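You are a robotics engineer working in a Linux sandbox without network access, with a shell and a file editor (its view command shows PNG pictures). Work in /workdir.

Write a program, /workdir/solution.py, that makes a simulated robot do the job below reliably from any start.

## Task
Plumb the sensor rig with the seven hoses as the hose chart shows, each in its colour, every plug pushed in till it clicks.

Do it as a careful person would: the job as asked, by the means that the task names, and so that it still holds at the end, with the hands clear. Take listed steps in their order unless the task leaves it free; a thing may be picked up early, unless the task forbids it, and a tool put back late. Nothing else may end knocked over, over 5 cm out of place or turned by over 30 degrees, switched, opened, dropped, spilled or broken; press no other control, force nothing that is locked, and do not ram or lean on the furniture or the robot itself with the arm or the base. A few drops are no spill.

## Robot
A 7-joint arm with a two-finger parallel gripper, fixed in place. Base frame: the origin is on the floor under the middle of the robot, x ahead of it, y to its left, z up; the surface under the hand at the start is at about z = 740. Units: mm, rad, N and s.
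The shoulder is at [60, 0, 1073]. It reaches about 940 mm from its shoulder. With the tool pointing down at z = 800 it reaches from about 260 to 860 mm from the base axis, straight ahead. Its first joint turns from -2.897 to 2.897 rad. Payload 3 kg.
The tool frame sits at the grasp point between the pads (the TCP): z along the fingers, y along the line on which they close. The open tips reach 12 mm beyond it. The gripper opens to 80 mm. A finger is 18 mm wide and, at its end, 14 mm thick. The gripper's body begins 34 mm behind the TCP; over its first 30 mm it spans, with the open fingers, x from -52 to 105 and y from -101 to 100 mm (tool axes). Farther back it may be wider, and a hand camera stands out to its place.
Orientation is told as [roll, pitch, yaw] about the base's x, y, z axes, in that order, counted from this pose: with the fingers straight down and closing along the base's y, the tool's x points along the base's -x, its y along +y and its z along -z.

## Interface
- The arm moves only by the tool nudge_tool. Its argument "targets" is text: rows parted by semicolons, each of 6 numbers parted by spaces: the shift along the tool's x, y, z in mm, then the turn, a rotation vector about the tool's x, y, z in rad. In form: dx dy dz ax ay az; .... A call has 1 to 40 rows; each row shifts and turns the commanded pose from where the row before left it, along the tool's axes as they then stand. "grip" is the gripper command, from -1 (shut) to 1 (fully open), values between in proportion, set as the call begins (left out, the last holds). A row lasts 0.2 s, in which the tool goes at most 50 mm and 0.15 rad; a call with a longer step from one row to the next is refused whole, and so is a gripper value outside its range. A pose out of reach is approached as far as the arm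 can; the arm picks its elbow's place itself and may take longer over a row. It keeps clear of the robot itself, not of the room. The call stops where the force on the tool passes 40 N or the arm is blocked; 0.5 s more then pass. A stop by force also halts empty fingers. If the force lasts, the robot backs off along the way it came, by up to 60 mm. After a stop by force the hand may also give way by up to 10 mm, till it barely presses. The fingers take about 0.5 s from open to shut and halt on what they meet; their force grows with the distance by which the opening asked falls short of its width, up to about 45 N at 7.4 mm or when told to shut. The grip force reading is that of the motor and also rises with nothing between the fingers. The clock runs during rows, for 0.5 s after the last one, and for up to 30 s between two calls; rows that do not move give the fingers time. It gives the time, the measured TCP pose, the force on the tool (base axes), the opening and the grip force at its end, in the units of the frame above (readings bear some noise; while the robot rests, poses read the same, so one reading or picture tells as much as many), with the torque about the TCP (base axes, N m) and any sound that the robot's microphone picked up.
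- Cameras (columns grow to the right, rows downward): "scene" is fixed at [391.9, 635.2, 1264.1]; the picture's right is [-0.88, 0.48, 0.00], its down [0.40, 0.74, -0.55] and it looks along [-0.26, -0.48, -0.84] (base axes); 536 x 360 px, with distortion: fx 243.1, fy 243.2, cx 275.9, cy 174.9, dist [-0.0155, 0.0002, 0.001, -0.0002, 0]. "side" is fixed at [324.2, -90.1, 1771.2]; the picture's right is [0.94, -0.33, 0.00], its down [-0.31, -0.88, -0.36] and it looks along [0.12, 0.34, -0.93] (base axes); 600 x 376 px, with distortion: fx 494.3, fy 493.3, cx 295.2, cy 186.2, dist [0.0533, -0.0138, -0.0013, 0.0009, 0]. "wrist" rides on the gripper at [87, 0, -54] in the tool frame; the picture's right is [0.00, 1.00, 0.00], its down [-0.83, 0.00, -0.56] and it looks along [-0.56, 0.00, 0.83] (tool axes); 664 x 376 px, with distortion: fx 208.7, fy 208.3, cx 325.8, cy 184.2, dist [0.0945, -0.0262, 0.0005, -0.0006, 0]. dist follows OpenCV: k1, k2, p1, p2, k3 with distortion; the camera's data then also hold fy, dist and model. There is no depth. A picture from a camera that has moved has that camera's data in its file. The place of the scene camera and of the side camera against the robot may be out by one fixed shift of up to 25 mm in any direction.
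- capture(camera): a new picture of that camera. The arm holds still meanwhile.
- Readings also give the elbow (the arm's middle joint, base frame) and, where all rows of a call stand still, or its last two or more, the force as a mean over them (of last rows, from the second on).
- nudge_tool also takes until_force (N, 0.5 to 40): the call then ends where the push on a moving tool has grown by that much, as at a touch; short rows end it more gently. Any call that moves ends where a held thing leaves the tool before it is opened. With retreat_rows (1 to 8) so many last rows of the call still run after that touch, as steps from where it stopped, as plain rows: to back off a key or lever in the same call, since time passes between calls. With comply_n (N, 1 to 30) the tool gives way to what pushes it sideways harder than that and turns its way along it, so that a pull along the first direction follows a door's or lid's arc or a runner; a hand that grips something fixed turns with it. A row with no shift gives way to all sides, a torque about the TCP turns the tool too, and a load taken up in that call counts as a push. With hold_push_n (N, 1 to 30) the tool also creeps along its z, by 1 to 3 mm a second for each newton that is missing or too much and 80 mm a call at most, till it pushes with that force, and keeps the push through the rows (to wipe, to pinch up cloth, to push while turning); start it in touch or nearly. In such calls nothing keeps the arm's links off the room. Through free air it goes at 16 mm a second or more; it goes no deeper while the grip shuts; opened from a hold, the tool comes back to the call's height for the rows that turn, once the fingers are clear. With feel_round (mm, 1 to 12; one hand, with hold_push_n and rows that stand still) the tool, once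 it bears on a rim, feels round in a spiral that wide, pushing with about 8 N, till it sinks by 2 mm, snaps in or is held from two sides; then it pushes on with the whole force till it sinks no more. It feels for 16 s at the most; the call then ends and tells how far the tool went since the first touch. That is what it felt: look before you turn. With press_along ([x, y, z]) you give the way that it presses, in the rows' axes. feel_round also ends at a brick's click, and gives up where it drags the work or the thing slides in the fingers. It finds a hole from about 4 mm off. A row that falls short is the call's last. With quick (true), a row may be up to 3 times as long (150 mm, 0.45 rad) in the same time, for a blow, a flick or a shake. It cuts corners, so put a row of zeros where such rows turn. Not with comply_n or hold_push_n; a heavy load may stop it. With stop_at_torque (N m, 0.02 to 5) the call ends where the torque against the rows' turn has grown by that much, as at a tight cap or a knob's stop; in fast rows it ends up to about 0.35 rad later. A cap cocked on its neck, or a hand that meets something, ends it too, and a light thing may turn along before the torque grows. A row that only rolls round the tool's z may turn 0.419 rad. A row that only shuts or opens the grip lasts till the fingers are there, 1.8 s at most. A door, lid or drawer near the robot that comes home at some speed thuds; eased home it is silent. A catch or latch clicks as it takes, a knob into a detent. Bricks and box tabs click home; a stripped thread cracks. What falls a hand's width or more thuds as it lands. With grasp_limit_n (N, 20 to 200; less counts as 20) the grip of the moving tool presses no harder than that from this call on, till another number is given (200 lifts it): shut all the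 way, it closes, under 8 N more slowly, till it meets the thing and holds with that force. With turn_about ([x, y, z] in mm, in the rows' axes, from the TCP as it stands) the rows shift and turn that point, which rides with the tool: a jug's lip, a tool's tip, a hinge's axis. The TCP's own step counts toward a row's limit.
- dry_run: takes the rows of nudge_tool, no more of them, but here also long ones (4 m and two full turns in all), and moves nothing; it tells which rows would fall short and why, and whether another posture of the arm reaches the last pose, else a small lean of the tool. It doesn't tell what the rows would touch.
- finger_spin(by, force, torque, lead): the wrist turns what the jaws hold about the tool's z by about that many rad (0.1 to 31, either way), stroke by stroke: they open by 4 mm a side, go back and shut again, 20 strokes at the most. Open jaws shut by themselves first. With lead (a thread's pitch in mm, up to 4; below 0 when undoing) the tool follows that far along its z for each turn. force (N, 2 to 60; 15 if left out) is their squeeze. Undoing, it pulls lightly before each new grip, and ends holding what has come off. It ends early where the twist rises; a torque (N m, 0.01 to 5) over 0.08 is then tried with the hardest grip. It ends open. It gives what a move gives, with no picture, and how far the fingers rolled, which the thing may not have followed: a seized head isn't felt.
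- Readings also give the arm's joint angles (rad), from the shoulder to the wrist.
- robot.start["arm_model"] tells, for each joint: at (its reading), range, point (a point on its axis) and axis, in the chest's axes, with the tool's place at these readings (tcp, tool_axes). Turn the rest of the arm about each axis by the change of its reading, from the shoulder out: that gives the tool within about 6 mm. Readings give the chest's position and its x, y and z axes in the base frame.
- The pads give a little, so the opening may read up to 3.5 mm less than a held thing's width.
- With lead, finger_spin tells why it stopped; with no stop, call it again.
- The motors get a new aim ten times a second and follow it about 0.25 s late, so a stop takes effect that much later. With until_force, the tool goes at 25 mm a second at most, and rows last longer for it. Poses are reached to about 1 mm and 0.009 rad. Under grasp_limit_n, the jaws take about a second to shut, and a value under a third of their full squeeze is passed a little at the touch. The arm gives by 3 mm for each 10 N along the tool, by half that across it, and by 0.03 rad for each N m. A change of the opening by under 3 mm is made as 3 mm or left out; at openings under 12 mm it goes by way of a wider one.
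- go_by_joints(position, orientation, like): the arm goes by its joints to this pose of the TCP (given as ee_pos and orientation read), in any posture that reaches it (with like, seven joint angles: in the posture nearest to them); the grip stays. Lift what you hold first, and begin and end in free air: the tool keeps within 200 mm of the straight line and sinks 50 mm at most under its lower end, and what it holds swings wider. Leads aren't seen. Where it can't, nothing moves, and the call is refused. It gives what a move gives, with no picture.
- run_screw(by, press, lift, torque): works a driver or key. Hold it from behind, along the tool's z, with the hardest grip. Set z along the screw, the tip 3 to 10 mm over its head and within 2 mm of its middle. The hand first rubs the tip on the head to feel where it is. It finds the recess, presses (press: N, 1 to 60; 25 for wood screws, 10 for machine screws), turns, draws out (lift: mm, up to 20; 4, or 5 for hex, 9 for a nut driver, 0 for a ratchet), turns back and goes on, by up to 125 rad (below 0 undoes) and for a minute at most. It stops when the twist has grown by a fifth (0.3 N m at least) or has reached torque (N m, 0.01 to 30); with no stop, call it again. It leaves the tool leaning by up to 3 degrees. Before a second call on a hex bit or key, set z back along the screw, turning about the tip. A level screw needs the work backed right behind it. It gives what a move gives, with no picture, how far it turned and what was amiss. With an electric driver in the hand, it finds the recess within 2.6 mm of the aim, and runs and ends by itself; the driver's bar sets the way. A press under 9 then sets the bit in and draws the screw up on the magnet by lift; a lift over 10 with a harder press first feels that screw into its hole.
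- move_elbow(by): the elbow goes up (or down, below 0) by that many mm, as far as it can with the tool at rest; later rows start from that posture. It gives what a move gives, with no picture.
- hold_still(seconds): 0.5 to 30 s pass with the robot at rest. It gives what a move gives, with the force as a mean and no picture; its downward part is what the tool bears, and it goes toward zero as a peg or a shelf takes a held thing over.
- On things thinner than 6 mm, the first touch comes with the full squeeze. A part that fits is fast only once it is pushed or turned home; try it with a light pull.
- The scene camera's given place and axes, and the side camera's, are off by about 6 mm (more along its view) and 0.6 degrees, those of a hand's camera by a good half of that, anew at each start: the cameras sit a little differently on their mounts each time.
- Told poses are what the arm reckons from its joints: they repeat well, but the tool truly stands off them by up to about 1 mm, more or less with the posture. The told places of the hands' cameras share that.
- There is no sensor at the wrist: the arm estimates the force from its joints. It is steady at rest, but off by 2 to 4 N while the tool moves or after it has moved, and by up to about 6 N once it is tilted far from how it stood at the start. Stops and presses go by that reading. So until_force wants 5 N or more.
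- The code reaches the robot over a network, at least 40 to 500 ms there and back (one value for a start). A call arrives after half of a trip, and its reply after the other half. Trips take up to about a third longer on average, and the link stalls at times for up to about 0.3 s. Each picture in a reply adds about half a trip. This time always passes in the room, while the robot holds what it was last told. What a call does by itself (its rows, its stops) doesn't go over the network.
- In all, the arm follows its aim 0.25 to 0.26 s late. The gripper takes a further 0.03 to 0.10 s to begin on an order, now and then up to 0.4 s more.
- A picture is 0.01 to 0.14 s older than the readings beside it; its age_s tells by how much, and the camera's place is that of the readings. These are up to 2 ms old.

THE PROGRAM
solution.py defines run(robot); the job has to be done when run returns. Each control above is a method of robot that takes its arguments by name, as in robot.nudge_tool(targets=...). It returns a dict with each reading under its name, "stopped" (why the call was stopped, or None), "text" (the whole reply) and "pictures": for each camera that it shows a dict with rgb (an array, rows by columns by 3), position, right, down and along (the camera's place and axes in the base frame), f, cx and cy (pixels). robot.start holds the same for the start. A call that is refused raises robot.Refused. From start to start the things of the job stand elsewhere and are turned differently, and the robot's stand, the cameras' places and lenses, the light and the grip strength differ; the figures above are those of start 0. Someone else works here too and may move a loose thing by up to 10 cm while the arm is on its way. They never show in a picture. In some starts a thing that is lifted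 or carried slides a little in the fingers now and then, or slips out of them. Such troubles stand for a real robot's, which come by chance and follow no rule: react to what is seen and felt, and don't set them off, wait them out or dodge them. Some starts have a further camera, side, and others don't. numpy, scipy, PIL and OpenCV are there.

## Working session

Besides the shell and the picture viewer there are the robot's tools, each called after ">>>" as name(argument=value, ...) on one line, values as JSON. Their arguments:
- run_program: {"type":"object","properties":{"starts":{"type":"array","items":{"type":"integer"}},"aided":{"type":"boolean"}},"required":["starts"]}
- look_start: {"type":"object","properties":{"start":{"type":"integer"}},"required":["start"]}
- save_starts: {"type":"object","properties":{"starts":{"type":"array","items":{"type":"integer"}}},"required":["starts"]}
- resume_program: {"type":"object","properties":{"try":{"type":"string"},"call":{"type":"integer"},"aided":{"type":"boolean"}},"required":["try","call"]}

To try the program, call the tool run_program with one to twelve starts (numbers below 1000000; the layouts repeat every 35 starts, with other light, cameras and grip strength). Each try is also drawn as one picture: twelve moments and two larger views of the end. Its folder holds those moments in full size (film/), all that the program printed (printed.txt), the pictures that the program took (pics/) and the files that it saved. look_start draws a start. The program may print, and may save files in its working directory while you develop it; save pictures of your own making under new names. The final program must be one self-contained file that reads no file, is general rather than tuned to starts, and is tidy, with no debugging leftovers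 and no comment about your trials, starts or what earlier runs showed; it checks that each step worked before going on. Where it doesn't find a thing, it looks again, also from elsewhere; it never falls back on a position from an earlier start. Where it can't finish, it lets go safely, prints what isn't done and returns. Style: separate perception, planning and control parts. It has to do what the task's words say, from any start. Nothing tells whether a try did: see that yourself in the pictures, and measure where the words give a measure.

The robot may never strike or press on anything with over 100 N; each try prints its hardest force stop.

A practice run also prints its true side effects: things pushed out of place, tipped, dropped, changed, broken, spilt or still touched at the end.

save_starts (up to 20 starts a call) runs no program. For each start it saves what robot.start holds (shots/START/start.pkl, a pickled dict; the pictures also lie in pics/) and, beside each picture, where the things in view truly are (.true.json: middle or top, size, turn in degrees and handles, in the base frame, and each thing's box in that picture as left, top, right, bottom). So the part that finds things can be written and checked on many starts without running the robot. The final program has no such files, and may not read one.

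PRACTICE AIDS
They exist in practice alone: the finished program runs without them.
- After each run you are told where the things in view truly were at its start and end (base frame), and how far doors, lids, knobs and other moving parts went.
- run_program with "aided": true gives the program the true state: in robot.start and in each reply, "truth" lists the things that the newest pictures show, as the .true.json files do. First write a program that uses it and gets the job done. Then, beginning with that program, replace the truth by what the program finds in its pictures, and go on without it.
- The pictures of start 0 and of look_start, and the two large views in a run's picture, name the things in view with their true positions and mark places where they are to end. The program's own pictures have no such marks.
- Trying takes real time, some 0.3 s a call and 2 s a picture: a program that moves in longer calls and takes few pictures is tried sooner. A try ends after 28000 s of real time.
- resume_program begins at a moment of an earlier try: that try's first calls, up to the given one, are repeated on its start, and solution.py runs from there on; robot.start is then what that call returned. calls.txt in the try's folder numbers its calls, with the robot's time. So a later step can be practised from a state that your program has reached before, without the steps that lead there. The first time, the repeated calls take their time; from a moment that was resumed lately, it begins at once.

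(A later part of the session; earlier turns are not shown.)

>>> run_program(starts=[5,10,12,19,26,29,33,22], aided=true)

```text
start 5: the program ran to its end; ended at 34 s after 32 calls; force stops 0; side effects: none; picture: runs/011_start5/film.png
truly, at the start (base frame, mm): red hose middle [439.0, 204.0, 751.0]; red hose plug middle [413.0, 114.0, 754.0], turned -5.0 degrees; red hose plug middle [451.0, 111.0, 754.0], turned 176.0 degrees; white hose middle [536.0, -476.0, 751.0]; white hose plug middle [517.0, -384.0, 754.0], turned -179.0 degrees; white hose plug middle [555.0, -384.0, 754.0], turned 0.0 degrees; white hose middle [446.0, -476.0, 751.0]; white hose plug middle [427.0, -384.0, 754.0], turned -179.0 degrees; white hose plug middle [465.0, -384.0, 754.0], turned 0.0 degrees; white hose middle [356.0, -476.0, 751.0]; white hose plug middle [337.0, -384.0, 754.0], turned -179.0 degrees; white hose plug middle [375.0, -384.0, 754.0], turned 0.0 degrees; yellow hose middle [367.0, 210.0, 751.0]; yellow hose plug middle [341.0, 120.0, 754.0], turned 177.0 degrees; yellow hose plug middle [379.0, 117.0, 754.0], turned 177.0 degrees; green hose middle [583.0, 192.0, 751.0]
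truly, at the end (base frame, mm): red hose middle [439.0, 204.0, 751.0]; red hose plug middle [413.0, 114.0, 754.0], turned -5.0 degrees; red hose plug middle [451.0, 111.0, 754.0], turned 176.0 degrees; white hose middle [536.0, -476.0, 751.0]; white hose plug middle [517.0, -384.0, 754.0], turned -179.0 degrees; white hose plug middle [555.0, -384.0, 754.0], turned 0.0 degrees; white hose middle [446.0, -476.0, 751.0]; white hose plug middle [427.0, -384.0, 754.0], turned -179.0 degrees; white hose plug middle [465.0, -384.0, 754.0], turned 0.0 degrees; white hose middle [356.0, -476.0, 751.0]; white hose plug middle [337.0, -384.0, 754.0], turned -179.0 degrees; white hose plug middle [375.0, -384.0, 754.0], turned 0.0 degrees; yellow hose middle [367.0, 210.0, 751.0]; yellow hose plug middle [341.0, 120.0, 754.0], turned 177.0 degrees; yellow hose plug middle [379.0, 117.0, 754.0], turned 177.0 degrees; green hose middle [583.0, 192.0, 751.0]
4.0, 754.0], 'size': [13.0, 13.0, 42.0], 'yaw': 0.0, 'tilt': 90, 'foot_top_z': [748.0, 761.0]}, {'name': 'white hose', 'centre': [356.0, -476.0, 751.0], 'corners': [[337.0, -403.0, 754.0], [344.0, -539.0, 750.0], [372.0, -536.0, 750.0], [375.0, -403.0, 754.0]], 'top_z': 755.0}, {'name': 'white hose plug', 'centre': [337.0, -384.0, 754.0], 'size': [13.0, 13.0, 42.0], 'yaw': -179.0, 'tilt': 90, 'foot_top_z': [748.0, 761.0]}, {'name': 'white hose plug', 'centre': [375.0, -384.0, 754.0], 'size': [13.0, 13.0, 42.0], 'yaw': 0.0, 'tilt': 90, 'foot_top_z': [748.0, 761.0]}, {'name': 'yellow hose', 'centre': [367.0, 210.0, 751.0], 'corners': [[343.0, 139.0, 754.0], [380.0, 135.0, 754.0], [385.0, 266.0, 750.0], [357.0, 271.0, 750.0]], 'top_z': 755.0}, {'name': 'yellow hose plug', 'centre': [341.0, 120.0, 754.0], 'size': [13.0, 13.0, 42.0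], 'yaw': 177.0, 'tilt': 90, 'foot_top_z': [748.0, 761.0]}, {'name': 'yellow hose plug', 'centre': [379.0, 117.0, 754.0], 'size': [13.0, 13.0, 42.0], 'yaw': 177.0, 'tilt': 90, 'foot_top_z': [748.0, 761.0]}, {'name': 'green hose', 'centre': [583.0, 192.0, 751.0], 'corners': [[558.0, 121.0, 754.0], [596.0, 118.0, 754.0], [598.0, 251.0, 750.0], [570.0, 248.0, 750.0]], 'top_z': 755.0}], 'pictures': {}}
[ 481. -192.  974.] [-0.1  0.1 -0.8] [-0.063, 0.098, -0.513, 2.204, 0.429, 1.274, 0.567] 4.8
[ 458. -164.  937.] [-0.7 -0.2  0.4] [0.031, -0.066, -0.401, 2.492, -0.127, 0.873, -0.318] 7.9
[ 471. -249.  944.] [ 0.7 -0.4  0.4] [-0.005, 0.038, -0.579, 2.368, 0.227, 0.843, -2.26] 11.0
[ 478. -119.  931.] [-0.1  0.4  0.1] [0.119, -0.068, -0.229, 2.58, -0.918, 0.829, -0.92] 13.0
Rig(origin=array([ 451.7476685 , -101.17261363,  738.38812684]), yaw=np.float64(0.013535773716892761)) [-2.8863  0.6099 -0.0544  0.0045  0.0068 -0.013 ] 49 0.6945392830000001
[408.  79. 963.] [-1.  -0.2 -0. ] None
[522. 132. 959.] [ 0.5 -0.4 -0.1] None
[ 407. -432.  963.] [ 1.8 -0.6 -1.5] None
[ 568. -430.  959.] [-0.8 -0.8  0.5] None
(0, 0, -20) [-0.2 -0.7 -0.3] [-0.5 -0.1  1.5]
(0, 0, 0) [-0.3 -0.6 -0.2] [-0.52  0.01  1.18]
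(0, 0, -10) [-0.3 -0.7 -0.4] [-0.2 -0.9  1. ]
(0, 0.5, 0) [-0.8 -0.1 -0.3] [1.2 0.  1. ]
(0, 0.5, 0) [-0.8 -0.7 -0.3] [ 1.1 -0.1  1. ]
(0, 0.5, 0) [ 0.   0.1 -0.3] [-0.3 -0.2  0.1]
(0, -0.5, 0) [ 0.   0.6 -0.2] [-0.3 -0.2  0.2]
(0, -0.5, 0) [-0.6 -0.5 -0.2] [-0.3  1.1  0.6]
(0, 0, -5) [-0.8 -0.3 -0.2] [1.  0.5 0.8]
(10, 0, 0) [ 0.1 -0.1 -0.5] [ 0.  -0.7  1. ]
(0, 0, 0) [ 0.1  0.1 -0.7] [-0.39 -0.61  1.11]
(0, 0, 30) [-1.   0.1 -0.4] [ 0.9  0.3 -0.1]

start 10: the program ran to its end; ended at 44 s after 32 calls; force stops 0; side effects: none; picture: runs/011_start10/film.png
truly, at the start (base frame, mm): red hose middle [505.0, 155.0, 751.0]; red hose plug middle [501.0, 61.0, 754.0], turned 9.0 degrees; red hose plug middle [538.0, 67.0, 754.0], turned -170.0 degrees; white hose middle [648.0, -513.0, 751.0]; white hose plug middle [633.0, -420.0, 754.0], turned 178.0 degrees; white hose plug middle [671.0, -422.0, 754.0], turned -3.0 degrees; white hose middle [558.0, -509.0, 751.0]; white hose plug middle [544.0, -416.0, 754.0], turned 178.0 degrees; white hose plug middle [582.0, -418.0, 754.0], turned -3.0 degrees; white hose middle [468.0, -504.0, 751.0]; white hose plug middle [454.0, -411.0, 754.0], turned 178.0 degrees; white hose plug middle [492.0, -413.0, 754.0], turned -3.0 degrees; yellow hose middle [433.0, 142.0, 751.0]; yellow hose plug middle [430.0, 49.0, 754.0], turned -169.0 degrees; yellow hose plug middle [467.0, 55.0, 754.0], turned -169.0 degrees; green hose middle [647.0, 177.0, 751.0]
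truly, at the end (base frame, mm): red hose middle [505.0, 155.0, 751.0]; red hose plug middle [501.0, 61.0, 754.0], turned 9.0 degrees; red hose plug middle [538.0, 67.0, 754.0], turned -170.0 degrees; white hose middle [648.0, -513.0, 751.0]; white hose plug middle [633.0, -420.0, 754.0], turned 178.0 degrees; white hose plug middle [671.0, -422.0, 754.0], turned -3.0 degrees; white hose middle [558.0, -509.0, 751.0]; white hose plug middle [544.0, -416.0, 754.0], turned 178.0 degrees; white hose plug middle [582.0, -418.0, 754.0], turned -3.0 degrees; white hose middle [468.0, -504.0, 751.0]; white hose plug middle [454.0, -411.0, 754.0], turned 178.0 degrees; white hose plug middle [492.0, -413.0, 754.0], turned -3.0 degrees; yellow hose middle [433.0, 142.0, 751.0]; yellow hose plug middle [430.0, 49.0, 754.0], turned -169.0 degrees; yellow hose plug middle [467.0, 55.0, 754.0], turned -169.0 degrees; green hose middle [647.0, 177.0, 751.0]
ze': [13.0, 13.0, 42.0], 'yaw': -3.0, 'tilt': 90, 'foot_top_z': [748.0, 761.0]}, {'name': 'white hose', 'centre': [468.0, -504.0, 751.0], 'corners': [[453.0, -566.0, 750.0], [482.0, -565.0, 750.0], [491.0, -432.0, 754.0], [453.0, -430.0, 754.0]], 'top_z': 755.0}, {'name': 'white hose plug', 'centre': [454.0, -411.0, 754.0], 'size': [13.0, 13.0, 42.0], 'yaw': 178.0, 'tilt': 90, 'foot_top_z': [748.0, 761.0]}, {'name': 'white hose plug', 'centre': [492.0, -413.0, 754.0], 'size': [13.0, 13.0, 42.0], 'yaw': -3.0, 'tilt': 90, 'foot_top_z': [748.0, 761.0]}, {'name': 'yellow hose', 'centre': [433.0, 142.0, 751.0], 'corners': [[408.0, 199.0, 750.0], [427.0, 67.0, 754.0], [464.0, 74.0, 754.0], [437.0, 201.0, 750.0]], 'top_z': 755.0}, {'name': 'yellow hose plug', 'centre': [430.0, 49.0, 754.0], 'size': [13.0, 13.0, 42.0], 'yaw': -169.0, 'tilt':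 90, 'foot_top_z': [748.0, 761.0]}, {'name': 'yellow hose plug', 'centre': [467.0, 55.0, 754.0], 'size': [13.0, 13.0, 42.0], 'yaw': -169.0, 'tilt': 90, 'foot_top_z': [748.0, 761.0]}, {'name': 'green hose', 'centre': [647.0, 177.0, 751.0], 'corners': [[623.0, 233.0, 750.0], [640.0, 102.0, 754.0], [677.0, 109.0, 754.0], [647.0, 239.0, 750.0]], 'top_z': 755.0}], 'pictures': {}}
[ 547. -222.  974.] [-0.3  0.1  0.6] [-0.318, 0.29, -0.257, 1.929, 0.449, 1.353, 0.59] 6.3
[ 524. -194.  937.] [ 0.7  1.  -0.5] [-0.227, 0.134, -0.147, 2.246, -0.068, 0.922, -0.37] 9.9
[ 537. -279.  944.] [ 0.1 -0.6  0.2] [-0.489, 0.218, -0.084, 2.119, 0.227, 0.904, -2.241] 13.6
[ 544. -149.  931.] [-0.3 -0.7  0.6] [-0.096, 0.112, -0.061, 2.36, -0.88, 0.829, -1.005] 16.2
Rig(origin=array([ 526.97541379, -136.95646008,  737.90643212]), yaw=np.float64(0.03133113402903548)) [-4.2973e+00  3.1821e+00 -5.6586e+00 -3.7000e-03  6.1000e-03 -5.1000e-03] 44 0.805504561
[481.  42. 963.] [ 0.6  0.9 -1.1] None
[593.  97. 959.] [ 0.5 -0.9  0.4] None
[ 488. -468.  963.] [ 0.6  0.3 -1.7] None
[ 649. -463.  959.] [-46.1  -1.4   0.1] None
(0, 0, -20) [ 0.6 -0.4  0.9] [ 1.4 -0.7  0. ]
(0, 0, 0) [ 0.4 -0.2  1. ] [ 1.47 -0.67 -0.05]
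(0, 0, -10) [ 0.6 -0.2  0.9] [ 0.2 -0.3  0. ]
(0, 0.5, 0) [0.  0.2 1. ] [-0.2 -0.7 -0.1]
(0, 0.5, 0) [-0.1 -0.4  0.9] [-0.3 -0.6 -0.1]
(0, 0.5, 0) [-0.6  0.1  0.8] [-0.3 -0.9  0.1]
(0, -0.5, 0) [-0.1 -0.4  0.9] [-0.4 -0.5  0. ]
(0, -0.5, 0) [-0.1  0.1  1. ] [-0.4 -0.6  0. ]
(0, 0, -5) [ 0.  -0.2  0.3] [ 1.1  0.  -0.6]
(10, 0, 0) [0.  0.3 0.9] [ 1.1  1.3 -2. ]
(0, 0, 0) [-0.2  0.1  0.9] [ 1.08  1.27 -1.9 ]
(0, 0, 30) [-0.3  0.3  0.5] [ 0.6 -2.1 -3.2]

start 12: the program ran to its end; ended at 44 s after 32 calls; force stops 0; side effects: none; picture: runs/011_start12/film.png
truly, at the start (base frame, mm): red hose middle [337.0, 414.0, 751.0]; red hose plug middle [384.0, 332.0, 754.0], turned 42.0 degrees; red hose plug middle [412.0, 358.0, 754.0], turned -138.0 degrees; white hose middle [881.0, 38.0, 751.0]; white hose plug middle [800.0, 85.0, 754.0], turned -131.0 degrees; white hose plug middle [825.0, 113.0, 754.0], turned 48.0 degrees; white hose middle [822.0, -29.0, 751.0]; white hose plug middle [740.0, 18.0, 754.0], turned -131.0 degrees; white hose plug middle [765.0, 46.0, 754.0], turned 48.0 degrees; white hose middle [762.0, -96.0, 751.0]; white hose plug middle [680.0, -49.0, 754.0], turned -131.0 degrees; white hose plug middle [706.0, -21.0, 754.0], turned 48.0 degrees; yellow hose middle [283.0, 365.0, 751.0]; yellow hose plug middle [331.0, 284.0, 754.0], turned -136.0 degrees; yellow hose plug middle [359.0, 310.0, 754.0], turned -137.0 degrees; green hose middle [444.0, 510.0, 751.0]
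truly, at the end (base frame, mm): red hose middle [337.0, 414.0, 751.0]; red hose plug middle [384.0, 332.0, 754.0], turned 42.0 degrees; red hose plug middle [412.0, 358.0, 754.0], turned -138.0 degrees; white hose middle [881.0, 38.0, 751.0]; white hose plug middle [800.0, 85.0, 754.0], turned -131.0 degrees; white hose plug middle [825.0, 113.0, 754.0], turned 48.0 degrees; white hose middle [822.0, -29.0, 751.0]; white hose plug middle [740.0, 18.0, 754.0], turned -131.0 degrees; white hose plug middle [765.0, 46.0, 754.0], turned 48.0 degrees; white hose middle [762.0, -96.0, 751.0]; white hose plug middle [680.0, -49.0, 754.0], turned -131.0 degrees; white hose plug middle [706.0, -21.0, 754.0], turned 48.0 degrees; yellow hose middle [283.0, 365.0, 751.0]; yellow hose plug middle [331.0, 284.0, 754.0], turned -136.0 degrees; yellow hose plug middle [359.0, 310.0, 754.0], turned -137.0 degrees; green hose middle [444.0, 510.0, 751.0]
0, 46.0, 754.0], 'size': [13.0, 13.0, 42.0], 'yaw': 48.0, 'tilt': 90, 'foot_top_z': [748.0, 761.0]}, {'name': 'white hose', 'centre': [762.0, -96.0, 751.0], 'corners': [[694.0, -62.0, 754.0], [800.0, -147.0, 750.0], [817.0, -124.0, 750.0], [720.0, -33.0, 754.0]], 'top_z': 755.0}, {'name': 'white hose plug', 'centre': [680.0, -49.0, 754.0], 'size': [13.0, 13.0, 42.0], 'yaw': -131.0, 'tilt': 90, 'foot_top_z': [748.0, 761.0]}, {'name': 'white hose plug', 'centre': [706.0, -21.0, 754.0], 'size': [13.0, 13.0, 42.0], 'yaw': 48.0, 'tilt': 90, 'foot_top_z': [748.0, 761.0]}, {'name': 'yellow hose', 'centre': [283.0, 365.0, 751.0], 'corners': [[318.0, 298.0, 754.0], [346.0, 324.0, 754.0], [255.0, 416.0, 750.0], [232.0, 399.0, 750.0]], 'top_z': 755.0}, {'name': 'yellow hose plug', 'centre': [331.0, 284.0, 754.0], 'size': [13.0, 13.0, 42.0], 'yaw':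 -136.0, 'tilt': 90, 'foot_top_z': [748.0, 761.0]}, {'name': 'yellow hose plug', 'centre': [359.0, 310.0, 754.0], 'size': [13.0, 13.0, 42.0], 'yaw': -137.0, 'tilt': 90, 'foot_top_z': [748.0, 761.0]}, {'name': 'green hose', 'centre': [444.0, 510.0, 751.0], 'corners': [[478.0, 443.0, 754.0], [507.0, 468.0, 754.0], [411.0, 561.0, 750.0], [394.0, 543.0, 750.0]], 'top_z': 755.0}], 'pictures': {}}
[622. 175. 974.] [-0.3 -0.2 -0. ] [0.628, 0.513, -0.527, 1.649, 0.548, 1.518, 0.468] 6.3
[585. 176. 937.] [ 0.   0.2 -0.3] [0.757, 0.286, -0.428, 2.066, 0.031, 0.96, -0.564] 10.0
[657. 129. 944.] [-0.4 -0.5 -0.7] [0.368, 0.389, -0.211, 1.871, 0.265, 1.009, -2.337] 13.7
[565. 221. 931.] [-0.1 -0.4  0.6] [0.908, 0.204, -0.393, 2.271, -0.853, 0.702, -1.157] 16.5
Rig(origin=array([527.80507693, 223.86736878, 739.09495545]), yaw=np.float64(0.868775725997981)) [-1.0302e+00  1.2632e+00  3.5102e+00  5.0000e-03  3.5000e-03  7.0000e-03] 47 0.780024681
[364. 309. 964.] [0.9 0.3 0.5] None
[398. 430. 960.] [-0.4  1.2 -0.6] None
[748. -27. 964.] [ 1.2 -0.4 -1.1] None
[852.  96. 960.] [-59.3 -70.3   1.5] None
(0, 0, -20) [ 0.8 -0.7 -0.3] [-1.6  0.5 -0.2]
(0, 0, 0) [ 0.6 -0.6 -0.2] [-1.61  0.49 -0.46]
(0, 0, -10) [-0.6 -0.5 -0.7] [-0.8  0.7  0.9]
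(0, 0.5, 0) [-0.2 -0.1  0.1] [-1.   0.3  0.8]
(0, 0.5, 0) [-0.2 -0.7  0. ] [-1.   0.3  0.8]
(0, 0.5, 0) [-0.4  0.1 -0.2] [-1.1  0.1  0.5]
(0, -0.5, 0) [-0.2 -0.7 -0.3] [-1.3  0.7  0.8]
(0, -0.5, 0) [-0.2 -0.2 -0.2] [-1.3  0.7  0.8]
(0, 0, -5) [-0.4  0.  -0.6] [-0.7  0.5  0.3]
(10, 0, 0) [ 0.1 -0.3  0. ] [-2.4 -0.5 -0.8]
(0, 0, 0) [-0.1 -0.3  0. ] [-2.34 -0.39 -0.88]
(0, 0, 30) [-0.7 -0.2 -0.3] [-0.7 -0.4 -0.3]

start 19: the program ran to its end; ended at 34 s after 32 calls; force stops 0; side effects: none; picture: runs/011_start19/film.png
truly, at the start (base frame, mm): red hose middle [232.0, 492.0, 751.0]; red hose plug middle [277.0, 409.0, 754.0], turned 40.0 degrees; red hose plug middle [306.0, 434.0, 754.0], turned -139.0 degrees; white hose middle [807.0, 100.0, 751.0]; white hose plug middle [730.0, 153.0, 754.0], turned -135.0 degrees; white hose plug middle [757.0, 180.0, 754.0], turned 44.0 degrees; white hose middle [743.0, 38.0, 751.0]; white hose plug middle [665.0, 91.0, 754.0], turned -135.0 degrees; white hose plug middle [692.0, 117.0, 754.0], turned 44.0 degrees; white hose middle [678.0, -24.0, 751.0]; white hose plug middle [600.0, 29.0, 754.0], turned -135.0 degrees; white hose plug middle [628.0, 55.0, 754.0], turned 44.0 degrees; yellow hose middle [177.0, 445.0, 751.0]; yellow hose plug middle [223.0, 363.0, 754.0], turned -138.0 degrees; yellow hose plug middle [251.0, 387.0, 754.0], turned -138.0 degrees; green hose middle [342.0, 585.0, 751.0]
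truly, at the end (base frame, mm): red hose middle [232.0, 492.0, 751.0]; red hose plug middle [277.0, 409.0, 754.0], turned 40.0 degrees; red hose plug middle [306.0, 434.0, 754.0], turned -139.0 degrees; white hose middle [807.0, 100.0, 751.0]; white hose plug middle [730.0, 153.0, 754.0], turned -135.0 degrees; white hose plug middle [757.0, 180.0, 754.0], turned 44.0 degrees; white hose middle [743.0, 38.0, 751.0]; white hose plug middle [665.0, 91.0, 754.0], turned -135.0 degrees; white hose plug middle [692.0, 117.0, 754.0], turned 44.0 degrees; white hose middle [678.0, -24.0, 751.0]; white hose plug middle [600.0, 29.0, 754.0], turned -135.0 degrees; white hose plug middle [628.0, 55.0, 754.0], turned 44.0 degrees; yellow hose middle [177.0, 445.0, 751.0]; yellow hose plug middle [223.0, 363.0, 754.0], turned -138.0 degrees; yellow hose plug middle [251.0, 387.0, 754.0], turned -138.0 degrees; green hose middle [342.0, 585.0, 751.0]
692.0, 117.0, 754.0], 'size': [13.0, 13.0, 42.0], 'yaw': 44.0, 'tilt': 90, 'foot_top_z': [748.0, 761.0]}, {'name': 'white hose', 'centre': [678.0, -24.0, 751.0], 'corners': [[613.0, 15.0, 754.0], [713.0, -78.0, 750.0], [731.0, -56.0, 750.0], [641.0, 42.0, 754.0]], 'top_z': 755.0}, {'name': 'white hose plug', 'centre': [600.0, 29.0, 754.0], 'size': [13.0, 13.0, 42.0], 'yaw': -135.0, 'tilt': 90, 'foot_top_z': [748.0, 761.0]}, {'name': 'white hose plug', 'centre': [628.0, 55.0, 754.0], 'size': [13.0, 13.0, 42.0], 'yaw': 44.0, 'tilt': 90, 'foot_top_z': [748.0, 761.0]}, {'name': 'yellow hose', 'centre': [177.0, 445.0, 751.0], 'corners': [[210.0, 377.0, 754.0], [239.0, 402.0, 754.0], [151.0, 497.0, 750.0], [127.0, 480.0, 750.0]], 'top_z': 755.0}, {'name': 'yellow hose plug', 'centre': [223.0, 363.0, 754.0], 'size': [13.0, 13.0, 42.0], 'yaw':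 -138.0, 'tilt': 90, 'foot_top_z': [748.0, 761.0]}, {'name': 'yellow hose plug', 'centre': [251.0, 387.0, 754.0], 'size': [13.0, 13.0, 42.0], 'yaw': -138.0, 'tilt': 90, 'foot_top_z': [748.0, 761.0]}, {'name': 'green hose', 'centre': [342.0, 585.0, 751.0], 'corners': [[375.0, 517.0, 754.0], [404.0, 541.0, 754.0], [311.0, 637.0, 750.0], [294.0, 615.0, 750.0]], 'top_z': 755.0}], 'pictures': {}}
[596. 286. 974.] [ 0.2 -0.1  0.2] [0.178, 0.431, 0.208, 1.744, 0.396, 1.26, 0.897] 4.6
[560. 294. 937.] [ 0.6 -0.9 -0.2] [0.246, 0.36, 0.314, 1.934, -0.161, 1.047, -0.054] 7.6
[622. 235. 944.] [-0.1  0.  -0.3] [-0.147, 0.4, 0.543, 1.939, -0.042, 0.895, -1.789] 10.7
[548. 341. 931.] [-0.   0.5  0.3] [0.426, 0.41, 0.37, 1.936, -0.853, 1.127, -0.899] 12.8
Rig(origin=array([514.5496675 , 331.36383129, 738.53909217]), yaw=np.float64(0.7158710488589634)) [ 1.2600e-01  3.6879e+00 -4.6955e+00 -1.2000e-03  1.9000e-03 -5.5000e-03] 43 0.6528345120000001
[365. 441. 963.] [-0.  -0.4  0.4] None
[418. 555. 959.] [-0.4  0.4  0.3] None
[694.  50. 963.] [ 0.5 -0.4  1.4] None
[816. 156. 959.] [-54.8 -47.3   2. ] None
(0, 0, -20) [-0.5 -0.2 -0.2] [-1.1  0.6  0.5]
(0, 0, 0) [-0.6 -0.2 -0.1] [-0.92  0.61  0.13]
(0, 0, -10) [-0.2  0.  -0.3] [-0.8  1.6  1.7]
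(0, 0.5, 0) [-0.3 -0.6 -0.1] [-0.8  1.5  1.6]
(0, 0.5, 0) [-0.2  0.   0.3] [-0.8  1.3  1. ]
(0, 0.5, 0) [-0.2 -0.6  0.3] [-0.7  1.2  1. ]
(0, -0.5, 0) [-0.2 -0.1  0.3] [-0.7  1.3  1. ]
(0, -0.5, 0) [-0.2  0.4  0.3] [-0.8  1.3  1. ]
(0, 0, -5) [-0.1  0.   0.1] [-1.   0.4  0.6]
(10, 0, 0) [-0.8 -0.1 -0.6] [-1.8  1.7  1.1]
(0, 0, 0) [-0.9 -0.2 -0.5] [-1.88  1.78  1.  ]
(0, 0, 30) [-1.2 -0.5  0.1] [0.  1.1 0.5]

start 26: the program ran to its end; ended at 49 s after 32 calls; force stops 0; side effects: none; picture: runs/011_start26/film.png
truly, at the start (base frame, mm): red hose middle [233.0, 501.0, 751.0]; red hose plug middle [274.0, 417.0, 754.0], turned 38.0 degrees; red hose plug middle [304.0, 440.0, 754.0], turned -142.0 degrees; white hose middle [795.0, 94.0, 751.0]; white hose plug middle [719.0, 149.0, 754.0], turned -137.0 degrees; white hose plug middle [747.0, 175.0, 754.0], turned 42.0 degrees; white hose middle [728.0, 33.0, 751.0]; white hose plug middle [652.0, 89.0, 754.0], turned -137.0 degrees; white hose plug middle [680.0, 114.0, 754.0], turned 42.0 degrees; white hose middle [662.0, -27.0, 751.0]; white hose plug middle [586.0, 28.0, 754.0], turned -137.0 degrees; white hose plug middle [614.0, 54.0, 754.0], turned 42.0 degrees; yellow hose middle [176.0, 456.0, 751.0]; yellow hose plug middle [218.0, 372.0, 754.0], turned -140.0 degrees; yellow hose plug middle [248.0, 396.0, 754.0], turned -141.0 degrees; green hose middle [346.0, 589.0, 751.0]
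truly, at the end (base frame, mm): red hose middle [233.0, 501.0, 751.0]; red hose plug middle [274.0, 417.0, 754.0], turned 38.0 degrees; red hose plug middle [304.0, 440.0, 754.0], turned -142.0 degrees; white hose middle [795.0, 94.0, 751.0]; white hose plug middle [719.0, 149.0, 754.0], turned -137.0 degrees; white hose plug middle [747.0, 175.0, 754.0], turned 42.0 degrees; white hose middle [728.0, 33.0, 751.0]; white hose plug middle [652.0, 89.0, 754.0], turned -137.0 degrees; white hose plug middle [680.0, 114.0, 754.0], turned 42.0 degrees; white hose middle [662.0, -27.0, 751.0]; white hose plug middle [586.0, 28.0, 754.0], turned -137.0 degrees; white hose plug middle [614.0, 54.0, 754.0], turned 42.0 degrees; yellow hose middle [176.0, 456.0, 751.0]; yellow hose plug middle [218.0, 372.0, 754.0], turned -140.0 degrees; yellow hose plug middle [248.0, 396.0, 754.0], turned -141.0 degrees; green hose middle [346.0, 589.0, 751.0]
 114.0, 754.0], 'size': [13.0, 13.0, 42.0], 'yaw': 42.0, 'tilt': 90, 'foot_top_z': [748.0, 761.0]}, {'name': 'white hose', 'centre': [662.0, -27.0, 751.0], 'corners': [[695.0, -82.0, 750.0], [715.0, -61.0, 750.0], [627.0, 40.0, 754.0], [598.0, 14.0, 754.0]], 'top_z': 755.0}, {'name': 'white hose plug', 'centre': [586.0, 28.0, 754.0], 'size': [13.0, 13.0, 42.0], 'yaw': -137.0, 'tilt': 90, 'foot_top_z': [748.0, 761.0]}, {'name': 'white hose plug', 'centre': [614.0, 54.0, 754.0], 'size': [13.0, 13.0, 42.0], 'yaw': 42.0, 'tilt': 90, 'foot_top_z': [748.0, 761.0]}, {'name': 'yellow hose', 'centre': [176.0, 456.0, 751.0], 'corners': [[206.0, 387.0, 754.0], [236.0, 411.0, 754.0], [151.0, 509.0, 750.0], [127.0, 494.0, 750.0]], 'top_z': 755.0}, {'name': 'yellow hose plug', 'centre': [218.0, 372.0, 754.0], 'size': [13.0, 13.0, 42.0], 'yaw': -140.0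, 'tilt': 90, 'foot_top_z': [748.0, 761.0]}, {'name': 'yellow hose plug', 'centre': [248.0, 396.0, 754.0], 'size': [13.0, 13.0, 42.0], 'yaw': -141.0, 'tilt': 90, 'foot_top_z': [748.0, 761.0]}, {'name': 'green hose', 'centre': [346.0, 589.0, 751.0], 'corners': [[376.0, 520.0, 754.0], [406.0, 544.0, 754.0], [317.0, 643.0, 750.0], [299.0, 627.0, 750.0]], 'top_z': 755.0}], 'pictures': {}}
[555. 277. 974.] [-0.1  0.2  0.5] [0.819, 0.421, -0.487, 1.777, 0.529, 1.443, 0.522] 6.7
[519. 274. 937.] [-0.4 -0.3 -0.1] [0.935, 0.23, -0.386, 2.133, 0.003, 0.956, -0.463] 10.7
[596. 237. 944.] [-0.  -0.3 -0.4] [0.588, 0.316, -0.223, 1.983, 0.276, 0.96, -2.293] 14.7
[492. 315. 931.] [-0.7  0.3 -0.4] [1.075, 0.176, -0.319, 2.295, -0.855, 0.766, -1.075] 17.6
Rig(origin=array([461.79186622, 300.77789242, 738.69167684]), yaw=np.float64(1.0266483007204492)) [ 4.5300e-02 -1.6072e+00 -5.0690e-01  1.5000e-03  2.1000e-03  1.1000e-03] 48 0.6855462599999997
[286. 359. 964.] [0.5 0.7 0.9] None
[302. 484. 960.] [-1.   0.9 -0. ] None
[719.  88. 964.] [-0.3 -2.9 -1.3] None
[802. 226. 960.] [-37.3 -59.5   1.3] None
(0, 0, -20) [ 0.4 -0.3 -0.3] [ 0.2 -0.7 -1.2]
(0, 0, 0) [ 0.1 -0.3 -0.8] [ 0.3  -0.9  -1.31]
(0, 0, -10) [ 0.2 -0.5  0. ] [-0.1 -0.9 -1. ]
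(0, 0.5, 0) [ 0.  -1.  -0.3] [-0.2 -0.7 -1.3]
(0, 0.5, 0) [ 0.3 -0.3 -0.3] [ 0.  -0.5 -1.5]
(0, 0.5, 0) [ 0.3 -0.9 -0.2] [-0.2 -0.5 -1.5]
(0, -0.5, 0) [ 0.3 -0.4 -0.3] [-0.1 -0.6 -1.4]
(0, -0.5, 0) [ 0.3  0.1 -0.3] [ 0.  -0.4 -1.4]
(0, 0, -5) [ 0.2 -0.6 -0.3] [-0.5 -0.7 -2. ]
(10, 0, 0) [ 0.6 -0.7 -0.3] [ 1.1 -0.4 -2.3]
(0, 0, 0) [ 0.4 -0.7 -0.3] [ 0.68 -0.41 -2.18]
(0, 0, 30) [ 0.  -0.6  0. ] [ 0.8 -0.6 -1.3]

start 29: the program ran to its end; ended at 39 s after 32 calls; force stops 0; side effects: none; picture: runs/011_start29/film.png
truly, at the start (base frame, mm): red hose middle [641.0, 198.0, 751.0]; red hose plug middle [609.0, 110.0, 754.0], turned -9.0 degrees; red hose plug middle [647.0, 104.0, 754.0], turned 172.0 degrees; white hose middle [729.0, -503.0, 751.0]; white hose plug middle [711.0, -411.0, 754.0], turned -179.0 degrees; white hose plug middle [749.0, -411.0, 754.0], turned -1.0 degrees; white hose middle [639.0, -503.0, 751.0]; white hose plug middle [621.0, -411.0, 754.0], turned -179.0 degrees; white hose plug middle [659.0, -411.0, 754.0], turned -1.0 degrees; white hose middle [549.0, -503.0, 751.0]; white hose plug middle [531.0, -410.0, 754.0], turned -179.0 degrees; white hose plug middle [569.0, -411.0, 754.0], turned -1.0 degrees; yellow hose middle [570.0, 208.0, 751.0]; yellow hose plug middle [538.0, 120.0, 754.0], turned 173.0 degrees; yellow hose plug middle [575.0, 114.0, 754.0], turned 173.0 degrees; green hose middle [784.0, 176.0, 751.0]
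truly, at the end (base frame, mm): red hose middle [641.0, 198.0, 751.0]; red hose plug middle [609.0, 110.0, 754.0], turned -9.0 degrees; red hose plug middle [647.0, 104.0, 754.0], turned 172.0 degrees; white hose middle [729.0, -503.0, 751.0]; white hose plug middle [711.0, -411.0, 754.0], turned -179.0 degrees; white hose plug middle [749.0, -411.0, 754.0], turned -1.0 degrees; white hose middle [639.0, -503.0, 751.0]; white hose plug middle [621.0, -411.0, 754.0], turned -179.0 degrees; white hose plug middle [659.0, -411.0, 754.0], turned -1.0 degrees; white hose middle [549.0, -503.0, 751.0]; white hose plug middle [531.0, -410.0, 754.0], turned -179.0 degrees; white hose plug middle [569.0, -411.0, 754.0], turned -1.0 degrees; yellow hose middle [570.0, 208.0, 751.0]; yellow hose plug middle [538.0, 120.0, 754.0], turned 173.0 degrees; yellow hose plug middle [575.0, 114.0, 754.0], turned 173.0 degrees; green hose middle [784.0, 176.0, 751.0]
659.0, -411.0, 754.0], 'size': [13.0, 13.0, 42.0], 'yaw': -1.0, 'tilt': 90, 'foot_top_z': [748.0, 761.0]}, {'name': 'white hose', 'centre': [549.0, -503.0, 751.0], 'corners': [[531.0, -429.0, 754.0], [537.0, -565.0, 750.0], [566.0, -563.0, 750.0], [569.0, -429.0, 754.0]], 'top_z': 755.0}, {'name': 'white hose plug', 'centre': [531.0, -410.0, 754.0], 'size': [13.0, 13.0, 42.0], 'yaw': -179.0, 'tilt': 90, 'foot_top_z': [748.0, 761.0]}, {'name': 'white hose plug', 'centre': [569.0, -411.0, 754.0], 'size': [13.0, 13.0, 42.0], 'yaw': -1.0, 'tilt': 90, 'foot_top_z': [748.0, 761.0]}, {'name': 'yellow hose', 'centre': [570.0, 208.0, 751.0], 'corners': [[541.0, 139.0, 754.0], [578.0, 133.0, 754.0], [591.0, 263.0, 750.0], [563.0, 269.0, 750.0]], 'top_z': 755.0}, {'name': 'yellow hose plug', 'centre': [538.0, 120.0, 754.0], 'size': [13.0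, 13.0, 42.0], 'yaw': 173.0, 'tilt': 90, 'foot_top_z': [748.0, 761.0]}, {'name': 'yellow hose plug', 'centre': [575.0, 114.0, 754.0], 'size': [13.0, 13.0, 42.0], 'yaw': 173.0, 'tilt': 90, 'foot_top_z': [748.0, 761.0]}, {'name': 'green hose', 'centre': [784.0, 176.0, 751.0], 'corners': [[754.0, 107.0, 754.0], [792.0, 101.0, 754.0], [803.0, 234.0, 750.0], [778.0, 236.0, 750.0]], 'top_z': 755.0}], 'pictures': {}}
[ 694. -196.  974.] [ 0.2 -0.1 -0.6] [-0.157, 0.56, -0.34, 1.569, 0.705, 1.304, 0.958] 6.2
[ 681. -162.  937.] [ 0.5 -0.2  0.2] [-0.017, 0.539, -0.284, 1.649, 0.164, 1.155, -0.042] 9.5
[ 664. -246.  944.] [-0.8 -0.3  0.3] [-0.41, 0.45, -0.016, 1.78, 0.222, 0.93, -1.73] 12.9
[ 715. -126.  931.] [ 0.7 -0.8  0.8] [0.124, 0.654, -0.216, 1.525, -0.473, 1.232, -1.005] 15.1
Rig(origin=array([ 681.74085676, -102.35723884,  738.56994949]), yaw=np.float64(-0.30268961913724934)) [ 9.5120e-01  1.5297e+00 -8.4492e+00  5.6000e-03  9.0000e-04  2.7000e-03] 50 0.7805157029999998
[697.  82. 964.] [-0.3  0.8  0.9] None
[821.  97. 960.] [-27.8  -3.6   1.5] None
[ 536. -403.  964.] [ 1.   0.6 -1.3] None
[ 690. -451.  960.] [-74.6  23.5   1.9] None
(0, 0, -20) [0.3 0.1 0.4] [0.  0.3 1.7]
(0, 0, 0) [0.3 0.4 0. ] [0.43 0.22 0.61]
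(0, 0, -10) [0.4 0.2 0.3] [0.8 0.2 2.1]
(0, 0.5, 0) [ 0.2 -0.2  0.3] [0.6 0.3 1.9]
(0, 0.5, 0) [-0.2  0.2  0.5] [0.2 0.6 1.6]
(0, 0.5, 0) [-0.2 -0.4  0.3] [0.2 0.6 1.7]
(0, -0.5, 0) [-0.2  0.2  0.4] [0.2 0.5 1.8]
(0, -0.5, 0) [-0.2  0.6  0.4] [0.1 0.6 1.5]
(0, 0, -5) [ 0.2  0.1 -0.1] [-0.7  0.9  1.6]
(10, 0, 0) [ 0.   0.7 -0.1] [-0.2 -0.2  0.6]
(0, 0, 0) [0.  0.8 0.1] [-0.37 -0.1   0.64]
(0, 0, 30) [0.4 0.2 0.1] [0.8 0.8 0.8]

start 33: the program ran to its end; ended at 41 s after 32 calls; force stops 0; side effects: none; picture: runs/011_start33/film.png
truly, at the start (base frame, mm): red hose middle [190.0, 471.0, 751.0]; red hose plug middle [235.0, 389.0, 754.0], turned 40.0 degrees; red hose plug middle [264.0, 413.0, 754.0], turned -139.0 degrees; white hose middle [750.0, 87.0, 751.0]; white hose plug middle [668.0, 134.0, 754.0], turned -131.0 degrees; white hose plug middle [693.0, 163.0, 754.0], turned 48.0 degrees; white hose middle [690.0, 20.0, 751.0]; white hose plug middle [608.0, 66.0, 754.0], turned -131.0 degrees; white hose plug middle [634.0, 95.0, 754.0], turned 48.0 degrees; white hose middle [631.0, -48.0, 751.0]; white hose plug middle [549.0, -1.0, 754.0], turned -131.0 degrees; white hose plug middle [574.0, 28.0, 754.0], turned 48.0 degrees; yellow hose middle [135.0, 423.0, 751.0]; yellow hose plug middle [180.0, 342.0, 754.0], turned -138.0 degrees; yellow hose plug middle [209.0, 367.0, 754.0], turned -138.0 degrees; green hose middle [299.0, 564.0, 751.0]
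truly, at the end (base frame, mm): red hose middle [190.0, 471.0, 751.0]; red hose plug middle [235.0, 389.0, 754.0], turned 40.0 degrees; red hose plug middle [264.0, 413.0, 754.0], turned -139.0 degrees; white hose middle [750.0, 87.0, 751.0]; white hose plug middle [668.0, 134.0, 754.0], turned -131.0 degrees; white hose plug middle [693.0, 163.0, 754.0], turned 48.0 degrees; white hose middle [690.0, 20.0, 751.0]; white hose plug middle [608.0, 66.0, 754.0], turned -131.0 degrees; white hose plug middle [634.0, 95.0, 754.0], turned 48.0 degrees; white hose middle [631.0, -48.0, 751.0]; white hose plug middle [549.0, -1.0, 754.0], turned -131.0 degrees; white hose plug middle [574.0, 28.0, 754.0], turned 48.0 degrees; yellow hose middle [135.0, 423.0, 751.0]; yellow hose plug middle [180.0, 342.0, 754.0], turned -138.0 degrees; yellow hose plug middle [209.0, 367.0, 754.0], turned -138.0 degrees; green hose middle [299.0, 564.0, 751.0]
me': 'white hose plug', 'centre': [634.0, 95.0, 754.0], 'size': [13.0, 13.0, 42.0], 'yaw': 48.0, 'tilt': 90, 'foot_top_z': [748.0, 761.0]}, {'name': 'white hose', 'centre': [631.0, -48.0, 751.0], 'corners': [[563.0, -13.0, 754.0], [670.0, -98.0, 750.0], [687.0, -75.0, 750.0], [588.0, 15.0, 754.0]], 'top_z': 755.0}, {'name': 'white hose plug', 'centre': [549.0, -1.0, 754.0], 'size': [13.0, 13.0, 42.0], 'yaw': -131.0, 'tilt': 90, 'foot_top_z': [748.0, 761.0]}, {'name': 'white hose plug', 'centre': [574.0, 28.0, 754.0], 'size': [13.0, 13.0, 42.0], 'yaw': 48.0, 'tilt': 90, 'foot_top_z': [748.0, 761.0]}, {'name': 'yellow hose', 'centre': [135.0, 423.0, 751.0], 'corners': [[168.0, 356.0, 754.0], [197.0, 381.0, 754.0], [108.0, 476.0, 750.0], [84.0, 459.0, 750.0]], 'top_z': 755.0}, {'name': 'yellow hose plug', 'centre': [180.0, 342.0, 754.0],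 'size': [13.0, 13.0, 42.0], 'yaw': -138.0, 'tilt': 90, 'foot_top_z': [748.0, 761.0]}, {'name': 'yellow hose plug', 'centre': [209.0, 367.0, 754.0], 'size': [13.0, 13.0, 42.0], 'yaw': -138.0, 'tilt': 90, 'foot_top_z': [748.0, 761.0]}, {'name': 'green hose', 'centre': [299.0, 564.0, 751.0], 'corners': [[332.0, 497.0, 754.0], [361.0, 521.0, 754.0], [268.0, 617.0, 750.0], [250.0, 595.0, 750.0]], 'top_z': 755.0}], 'pictures': {}}
[486. 226. 974.] [0.3 0.1 0.2] [0.541, 0.115, -0.201, 2.173, 0.447, 1.239, 0.665] 4.8
[449. 228. 937.] [-0.1 -0.2  0.1] [0.618, -0.002, -0.073, 2.421, -0.066, 0.888, -0.251] 8.4
[519. 179. 944.] [-0.5 -1.1 -1.1] [0.499, 0.059, -0.171, 2.344, 0.23, 0.827, -2.15] 11.9
[430. 274. 931.] [-0.2  1.   0.3] [0.724, 0.024, 0.084, 2.463, -0.836, 0.888, -0.894] 14.5
Rig(origin=array([402.30401262, 265.60868881, 738.00985405]), yaw=np.float64(0.8446999337515088)) [-0.0975  1.0123 -1.1604  0.0021  0.      0.0025] 48 0.700229752
[240. 355. 963.] [ 0.3 -0.1  1. ] None
[278. 475. 959.] [0.3 0.1 0.3] None
[616.  10. 963.] [ 1.5  0.3 -2.1] None
[723. 130. 959.] [-0.3  0.9  0. ] None
(0, 0, -20) [ 0.6 -0.4  0. ] [-0.1  0.3  0.2]
(0, 0, 0) [ 0.3 -0.2 -0.9] [0.   0.4  0.03]
(0, 0, -10) [ 0.4 -0.2 -0.6] [ 0.5  0.9 -1. ]
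(0, 0.5, 0) [ 0.3 -0.7 -0.6] [ 0.6  1.  -0.9]
(0, 0.5, 0) [-0.4 -0.6 -0.4] [ 0.7  1.3 -0.5]
(0, 0.5, 0) [ 0.  -0.2 -0.5] [ 0.6  0.8 -1. ]
(0, -0.5, 0) [ 0.   0.3 -0.4] [ 0.6  1.1 -0.8]
(0, -0.5, 0) [-0.5 -0.1 -0.6] [ 0.4  0.9 -0.9]
(0, 0, -5) [-0.2 -0.3 -0.3] [ 0.2  0.5 -0.5]
(10, 0, 0) [ 0.  -0.8 -0.1] [-0.1  0.8 -0.3]
(0, 0, 0) [-0.2 -0.7  0.1] [-0.15  0.71 -0.15]
(0, 0, 30) [-0.3 -0.7 -0.2] [ 0.5  1.  -1.4]

start 22: the program ran to its end; ended at 49 s after 32 calls; force stops 0; side effects: none; picture: runs/011_start22/film.png
truly, at the start (base frame, mm): red hose middle [274.0, 555.0, 751.0]; red hose plug middle [311.0, 469.0, 754.0], turned 34.0 degrees; red hose plug middle [343.0, 491.0, 754.0], turned -145.0 degrees; white hose middle [846.0, 116.0, 751.0]; white hose plug middle [769.0, 169.0, 754.0], turned -135.0 degrees; white hose plug middle [796.0, 195.0, 754.0], turned 44.0 degrees; white hose middle [782.0, 53.0, 751.0]; white hose plug middle [704.0, 106.0, 754.0], turned -135.0 degrees; white hose plug middle [731.0, 133.0, 754.0], turned 44.0 degrees; white hose middle [717.0, -9.0, 751.0]; white hose plug middle [639.0, 44.0, 754.0], turned -135.0 degrees; white hose plug middle [666.0, 70.0, 754.0], turned 44.0 degrees; yellow hose middle [215.0, 514.0, 751.0]; yellow hose plug middle [252.0, 428.0, 754.0], turned -143.0 degrees; yellow hose plug middle [283.0, 449.0, 754.0], turned -144.0 degrees; green hose middle [393.0, 637.0, 751.0]
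truly, at the end (base frame, mm): red hose middle [274.0, 555.0, 751.0]; red hose plug middle [311.0, 469.0, 754.0], turned 34.0 degrees; red hose plug middle [343.0, 491.0, 754.0], turned -145.0 degrees; white hose middle [846.0, 116.0, 751.0]; white hose plug middle [769.0, 169.0, 754.0], turned -135.0 degrees; white hose plug middle [796.0, 195.0, 754.0], turned 44.0 degrees; white hose middle [782.0, 53.0, 751.0]; white hose plug middle [704.0, 106.0, 754.0], turned -135.0 degrees; white hose plug middle [731.0, 133.0, 754.0], turned 44.0 degrees; white hose middle [717.0, -9.0, 751.0]; white hose plug middle [639.0, 44.0, 754.0], turned -135.0 degrees; white hose plug middle [666.0, 70.0, 754.0], turned 44.0 degrees; yellow hose middle [215.0, 514.0, 751.0]; yellow hose plug middle [252.0, 428.0, 754.0], turned -143.0 degrees; yellow hose plug middle [283.0, 449.0, 754.0], turned -144.0 degrees; green hose middle [393.0, 637.0, 751.0]
ose plug', 'centre': [731.0, 133.0, 754.0], 'size': [13.0, 13.0, 42.0], 'yaw': 44.0, 'tilt': 90, 'foot_top_z': [748.0, 761.0]}, {'name': 'white hose', 'centre': [717.0, -9.0, 751.0], 'corners': [[652.0, 30.0, 754.0], [752.0, -63.0, 750.0], [770.0, -41.0, 750.0], [680.0, 57.0, 754.0]], 'top_z': 755.0}, {'name': 'white hose plug', 'centre': [639.0, 44.0, 754.0], 'size': [13.0, 13.0, 42.0], 'yaw': -135.0, 'tilt': 90, 'foot_top_z': [748.0, 761.0]}, {'name': 'white hose plug', 'centre': [666.0, 70.0, 754.0], 'size': [13.0, 13.0, 42.0], 'yaw': 44.0, 'tilt': 90, 'foot_top_z': [748.0, 761.0]}, {'name': 'yellow hose', 'centre': [215.0, 514.0, 751.0], 'corners': [[242.0, 443.0, 754.0], [273.0, 465.0, 754.0], [194.0, 568.0, 750.0], [169.0, 554.0, 750.0]], 'top_z': 755.0}, {'name': 'yellow hose plug', 'centre': [252.0, 428.0, 754.0], 'size': [13.0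, 13.0, 42.0], 'yaw': -143.0, 'tilt': 90, 'foot_top_z': [748.0, 761.0]}, {'name': 'yellow hose plug', 'centre': [283.0, 449.0, 754.0], 'size': [13.0, 13.0, 42.0], 'yaw': -144.0, 'tilt': 90, 'foot_top_z': [748.0, 761.0]}, {'name': 'green hose', 'centre': [393.0, 637.0, 751.0], 'corners': [[419.0, 566.0, 754.0], [450.0, 588.0, 754.0], [367.0, 692.0, 750.0], [348.0, 672.0, 750.0]], 'top_z': 755.0}], 'pictures': {}}
[590. 305. 974.] [0.4 0.6 0.5] [0.293, 0.525, 0.147, 1.566, 0.283, 1.45, 0.663] 5.5
[554. 299. 937.] [ 0.5 -0.5  0.1] [0.309, 0.333, 0.274, 1.97, -0.208, 1.007, -0.386] 9.7
[634. 267. 944.] [-0.3 -0.3 -1.3] [-0.051, 0.497, 0.511, 1.777, -0.103, 1.025, -2.082] 13.8
[525. 338. 931.] [ 0.2 -0.4  0.9] [0.422, 0.265, 0.337, 2.168, -1.004, 0.84, -1.077] 16.9
Rig(origin=array([502.20270573, 338.96986522, 738.84252199]), yaw=np.float64(1.0718062703866742)) [ 2.391   1.5728  0.9615 -0.0052  0.008   0.0032] 48 0.7948057669999999
[324. 390. 964.] [-0.3 -0.1  0. ] None
[334. 515. 960.] [ 0.1 -0.5 -0.7] None
[768. 138. 964.] [ 0.5 -0.1  1.3] None
[846. 279. 960.] [ -63.1 -112.8    2.7] None
(0, 0, -20) [-0.4 -0.4 -0.4] [ 0.  -0.4  2.5]
(0, 0, 0) [-0.3 -0.4 -0.2] [-0.01 -0.51  2.12]
(0, 0, -10) [ 0.3 -0.7  0. ] [-0.2  0.   0.4]
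(0, 0.5, 0) [ 0.  -0.5 -0.8] [-0.8 -0.5  0.8]
(0, 0.5, 0) [ 0.  -1.  -0.7] [-0.8 -0.2  1.1]
(0, 0.5, 0) [-0.4 -0.1 -0.5] [-1.   0.   1.1]
(0, -0.5, 0) [-0.3  0.2 -0.5] [-0.8  0.1  1. ]
(0, -0.5, 0) [-0.1 -0.6 -0.5] [-0.3  1.2  1.1]
(0, 0, -5) [-0.2 -0.4  0.5] [0.3 0.2 1.6]
(10, 0, 0) [-0.3 -0.5 -0.7] [-0.8 -1.2  0.8]
(0, 0, 0) [-0.4 -0.6 -0.7] [-0.83 -1.14  0.59]
(0, 0, 30) [-0.3 -1.  -0.3] [-0.3 -1.2  1.3]
```

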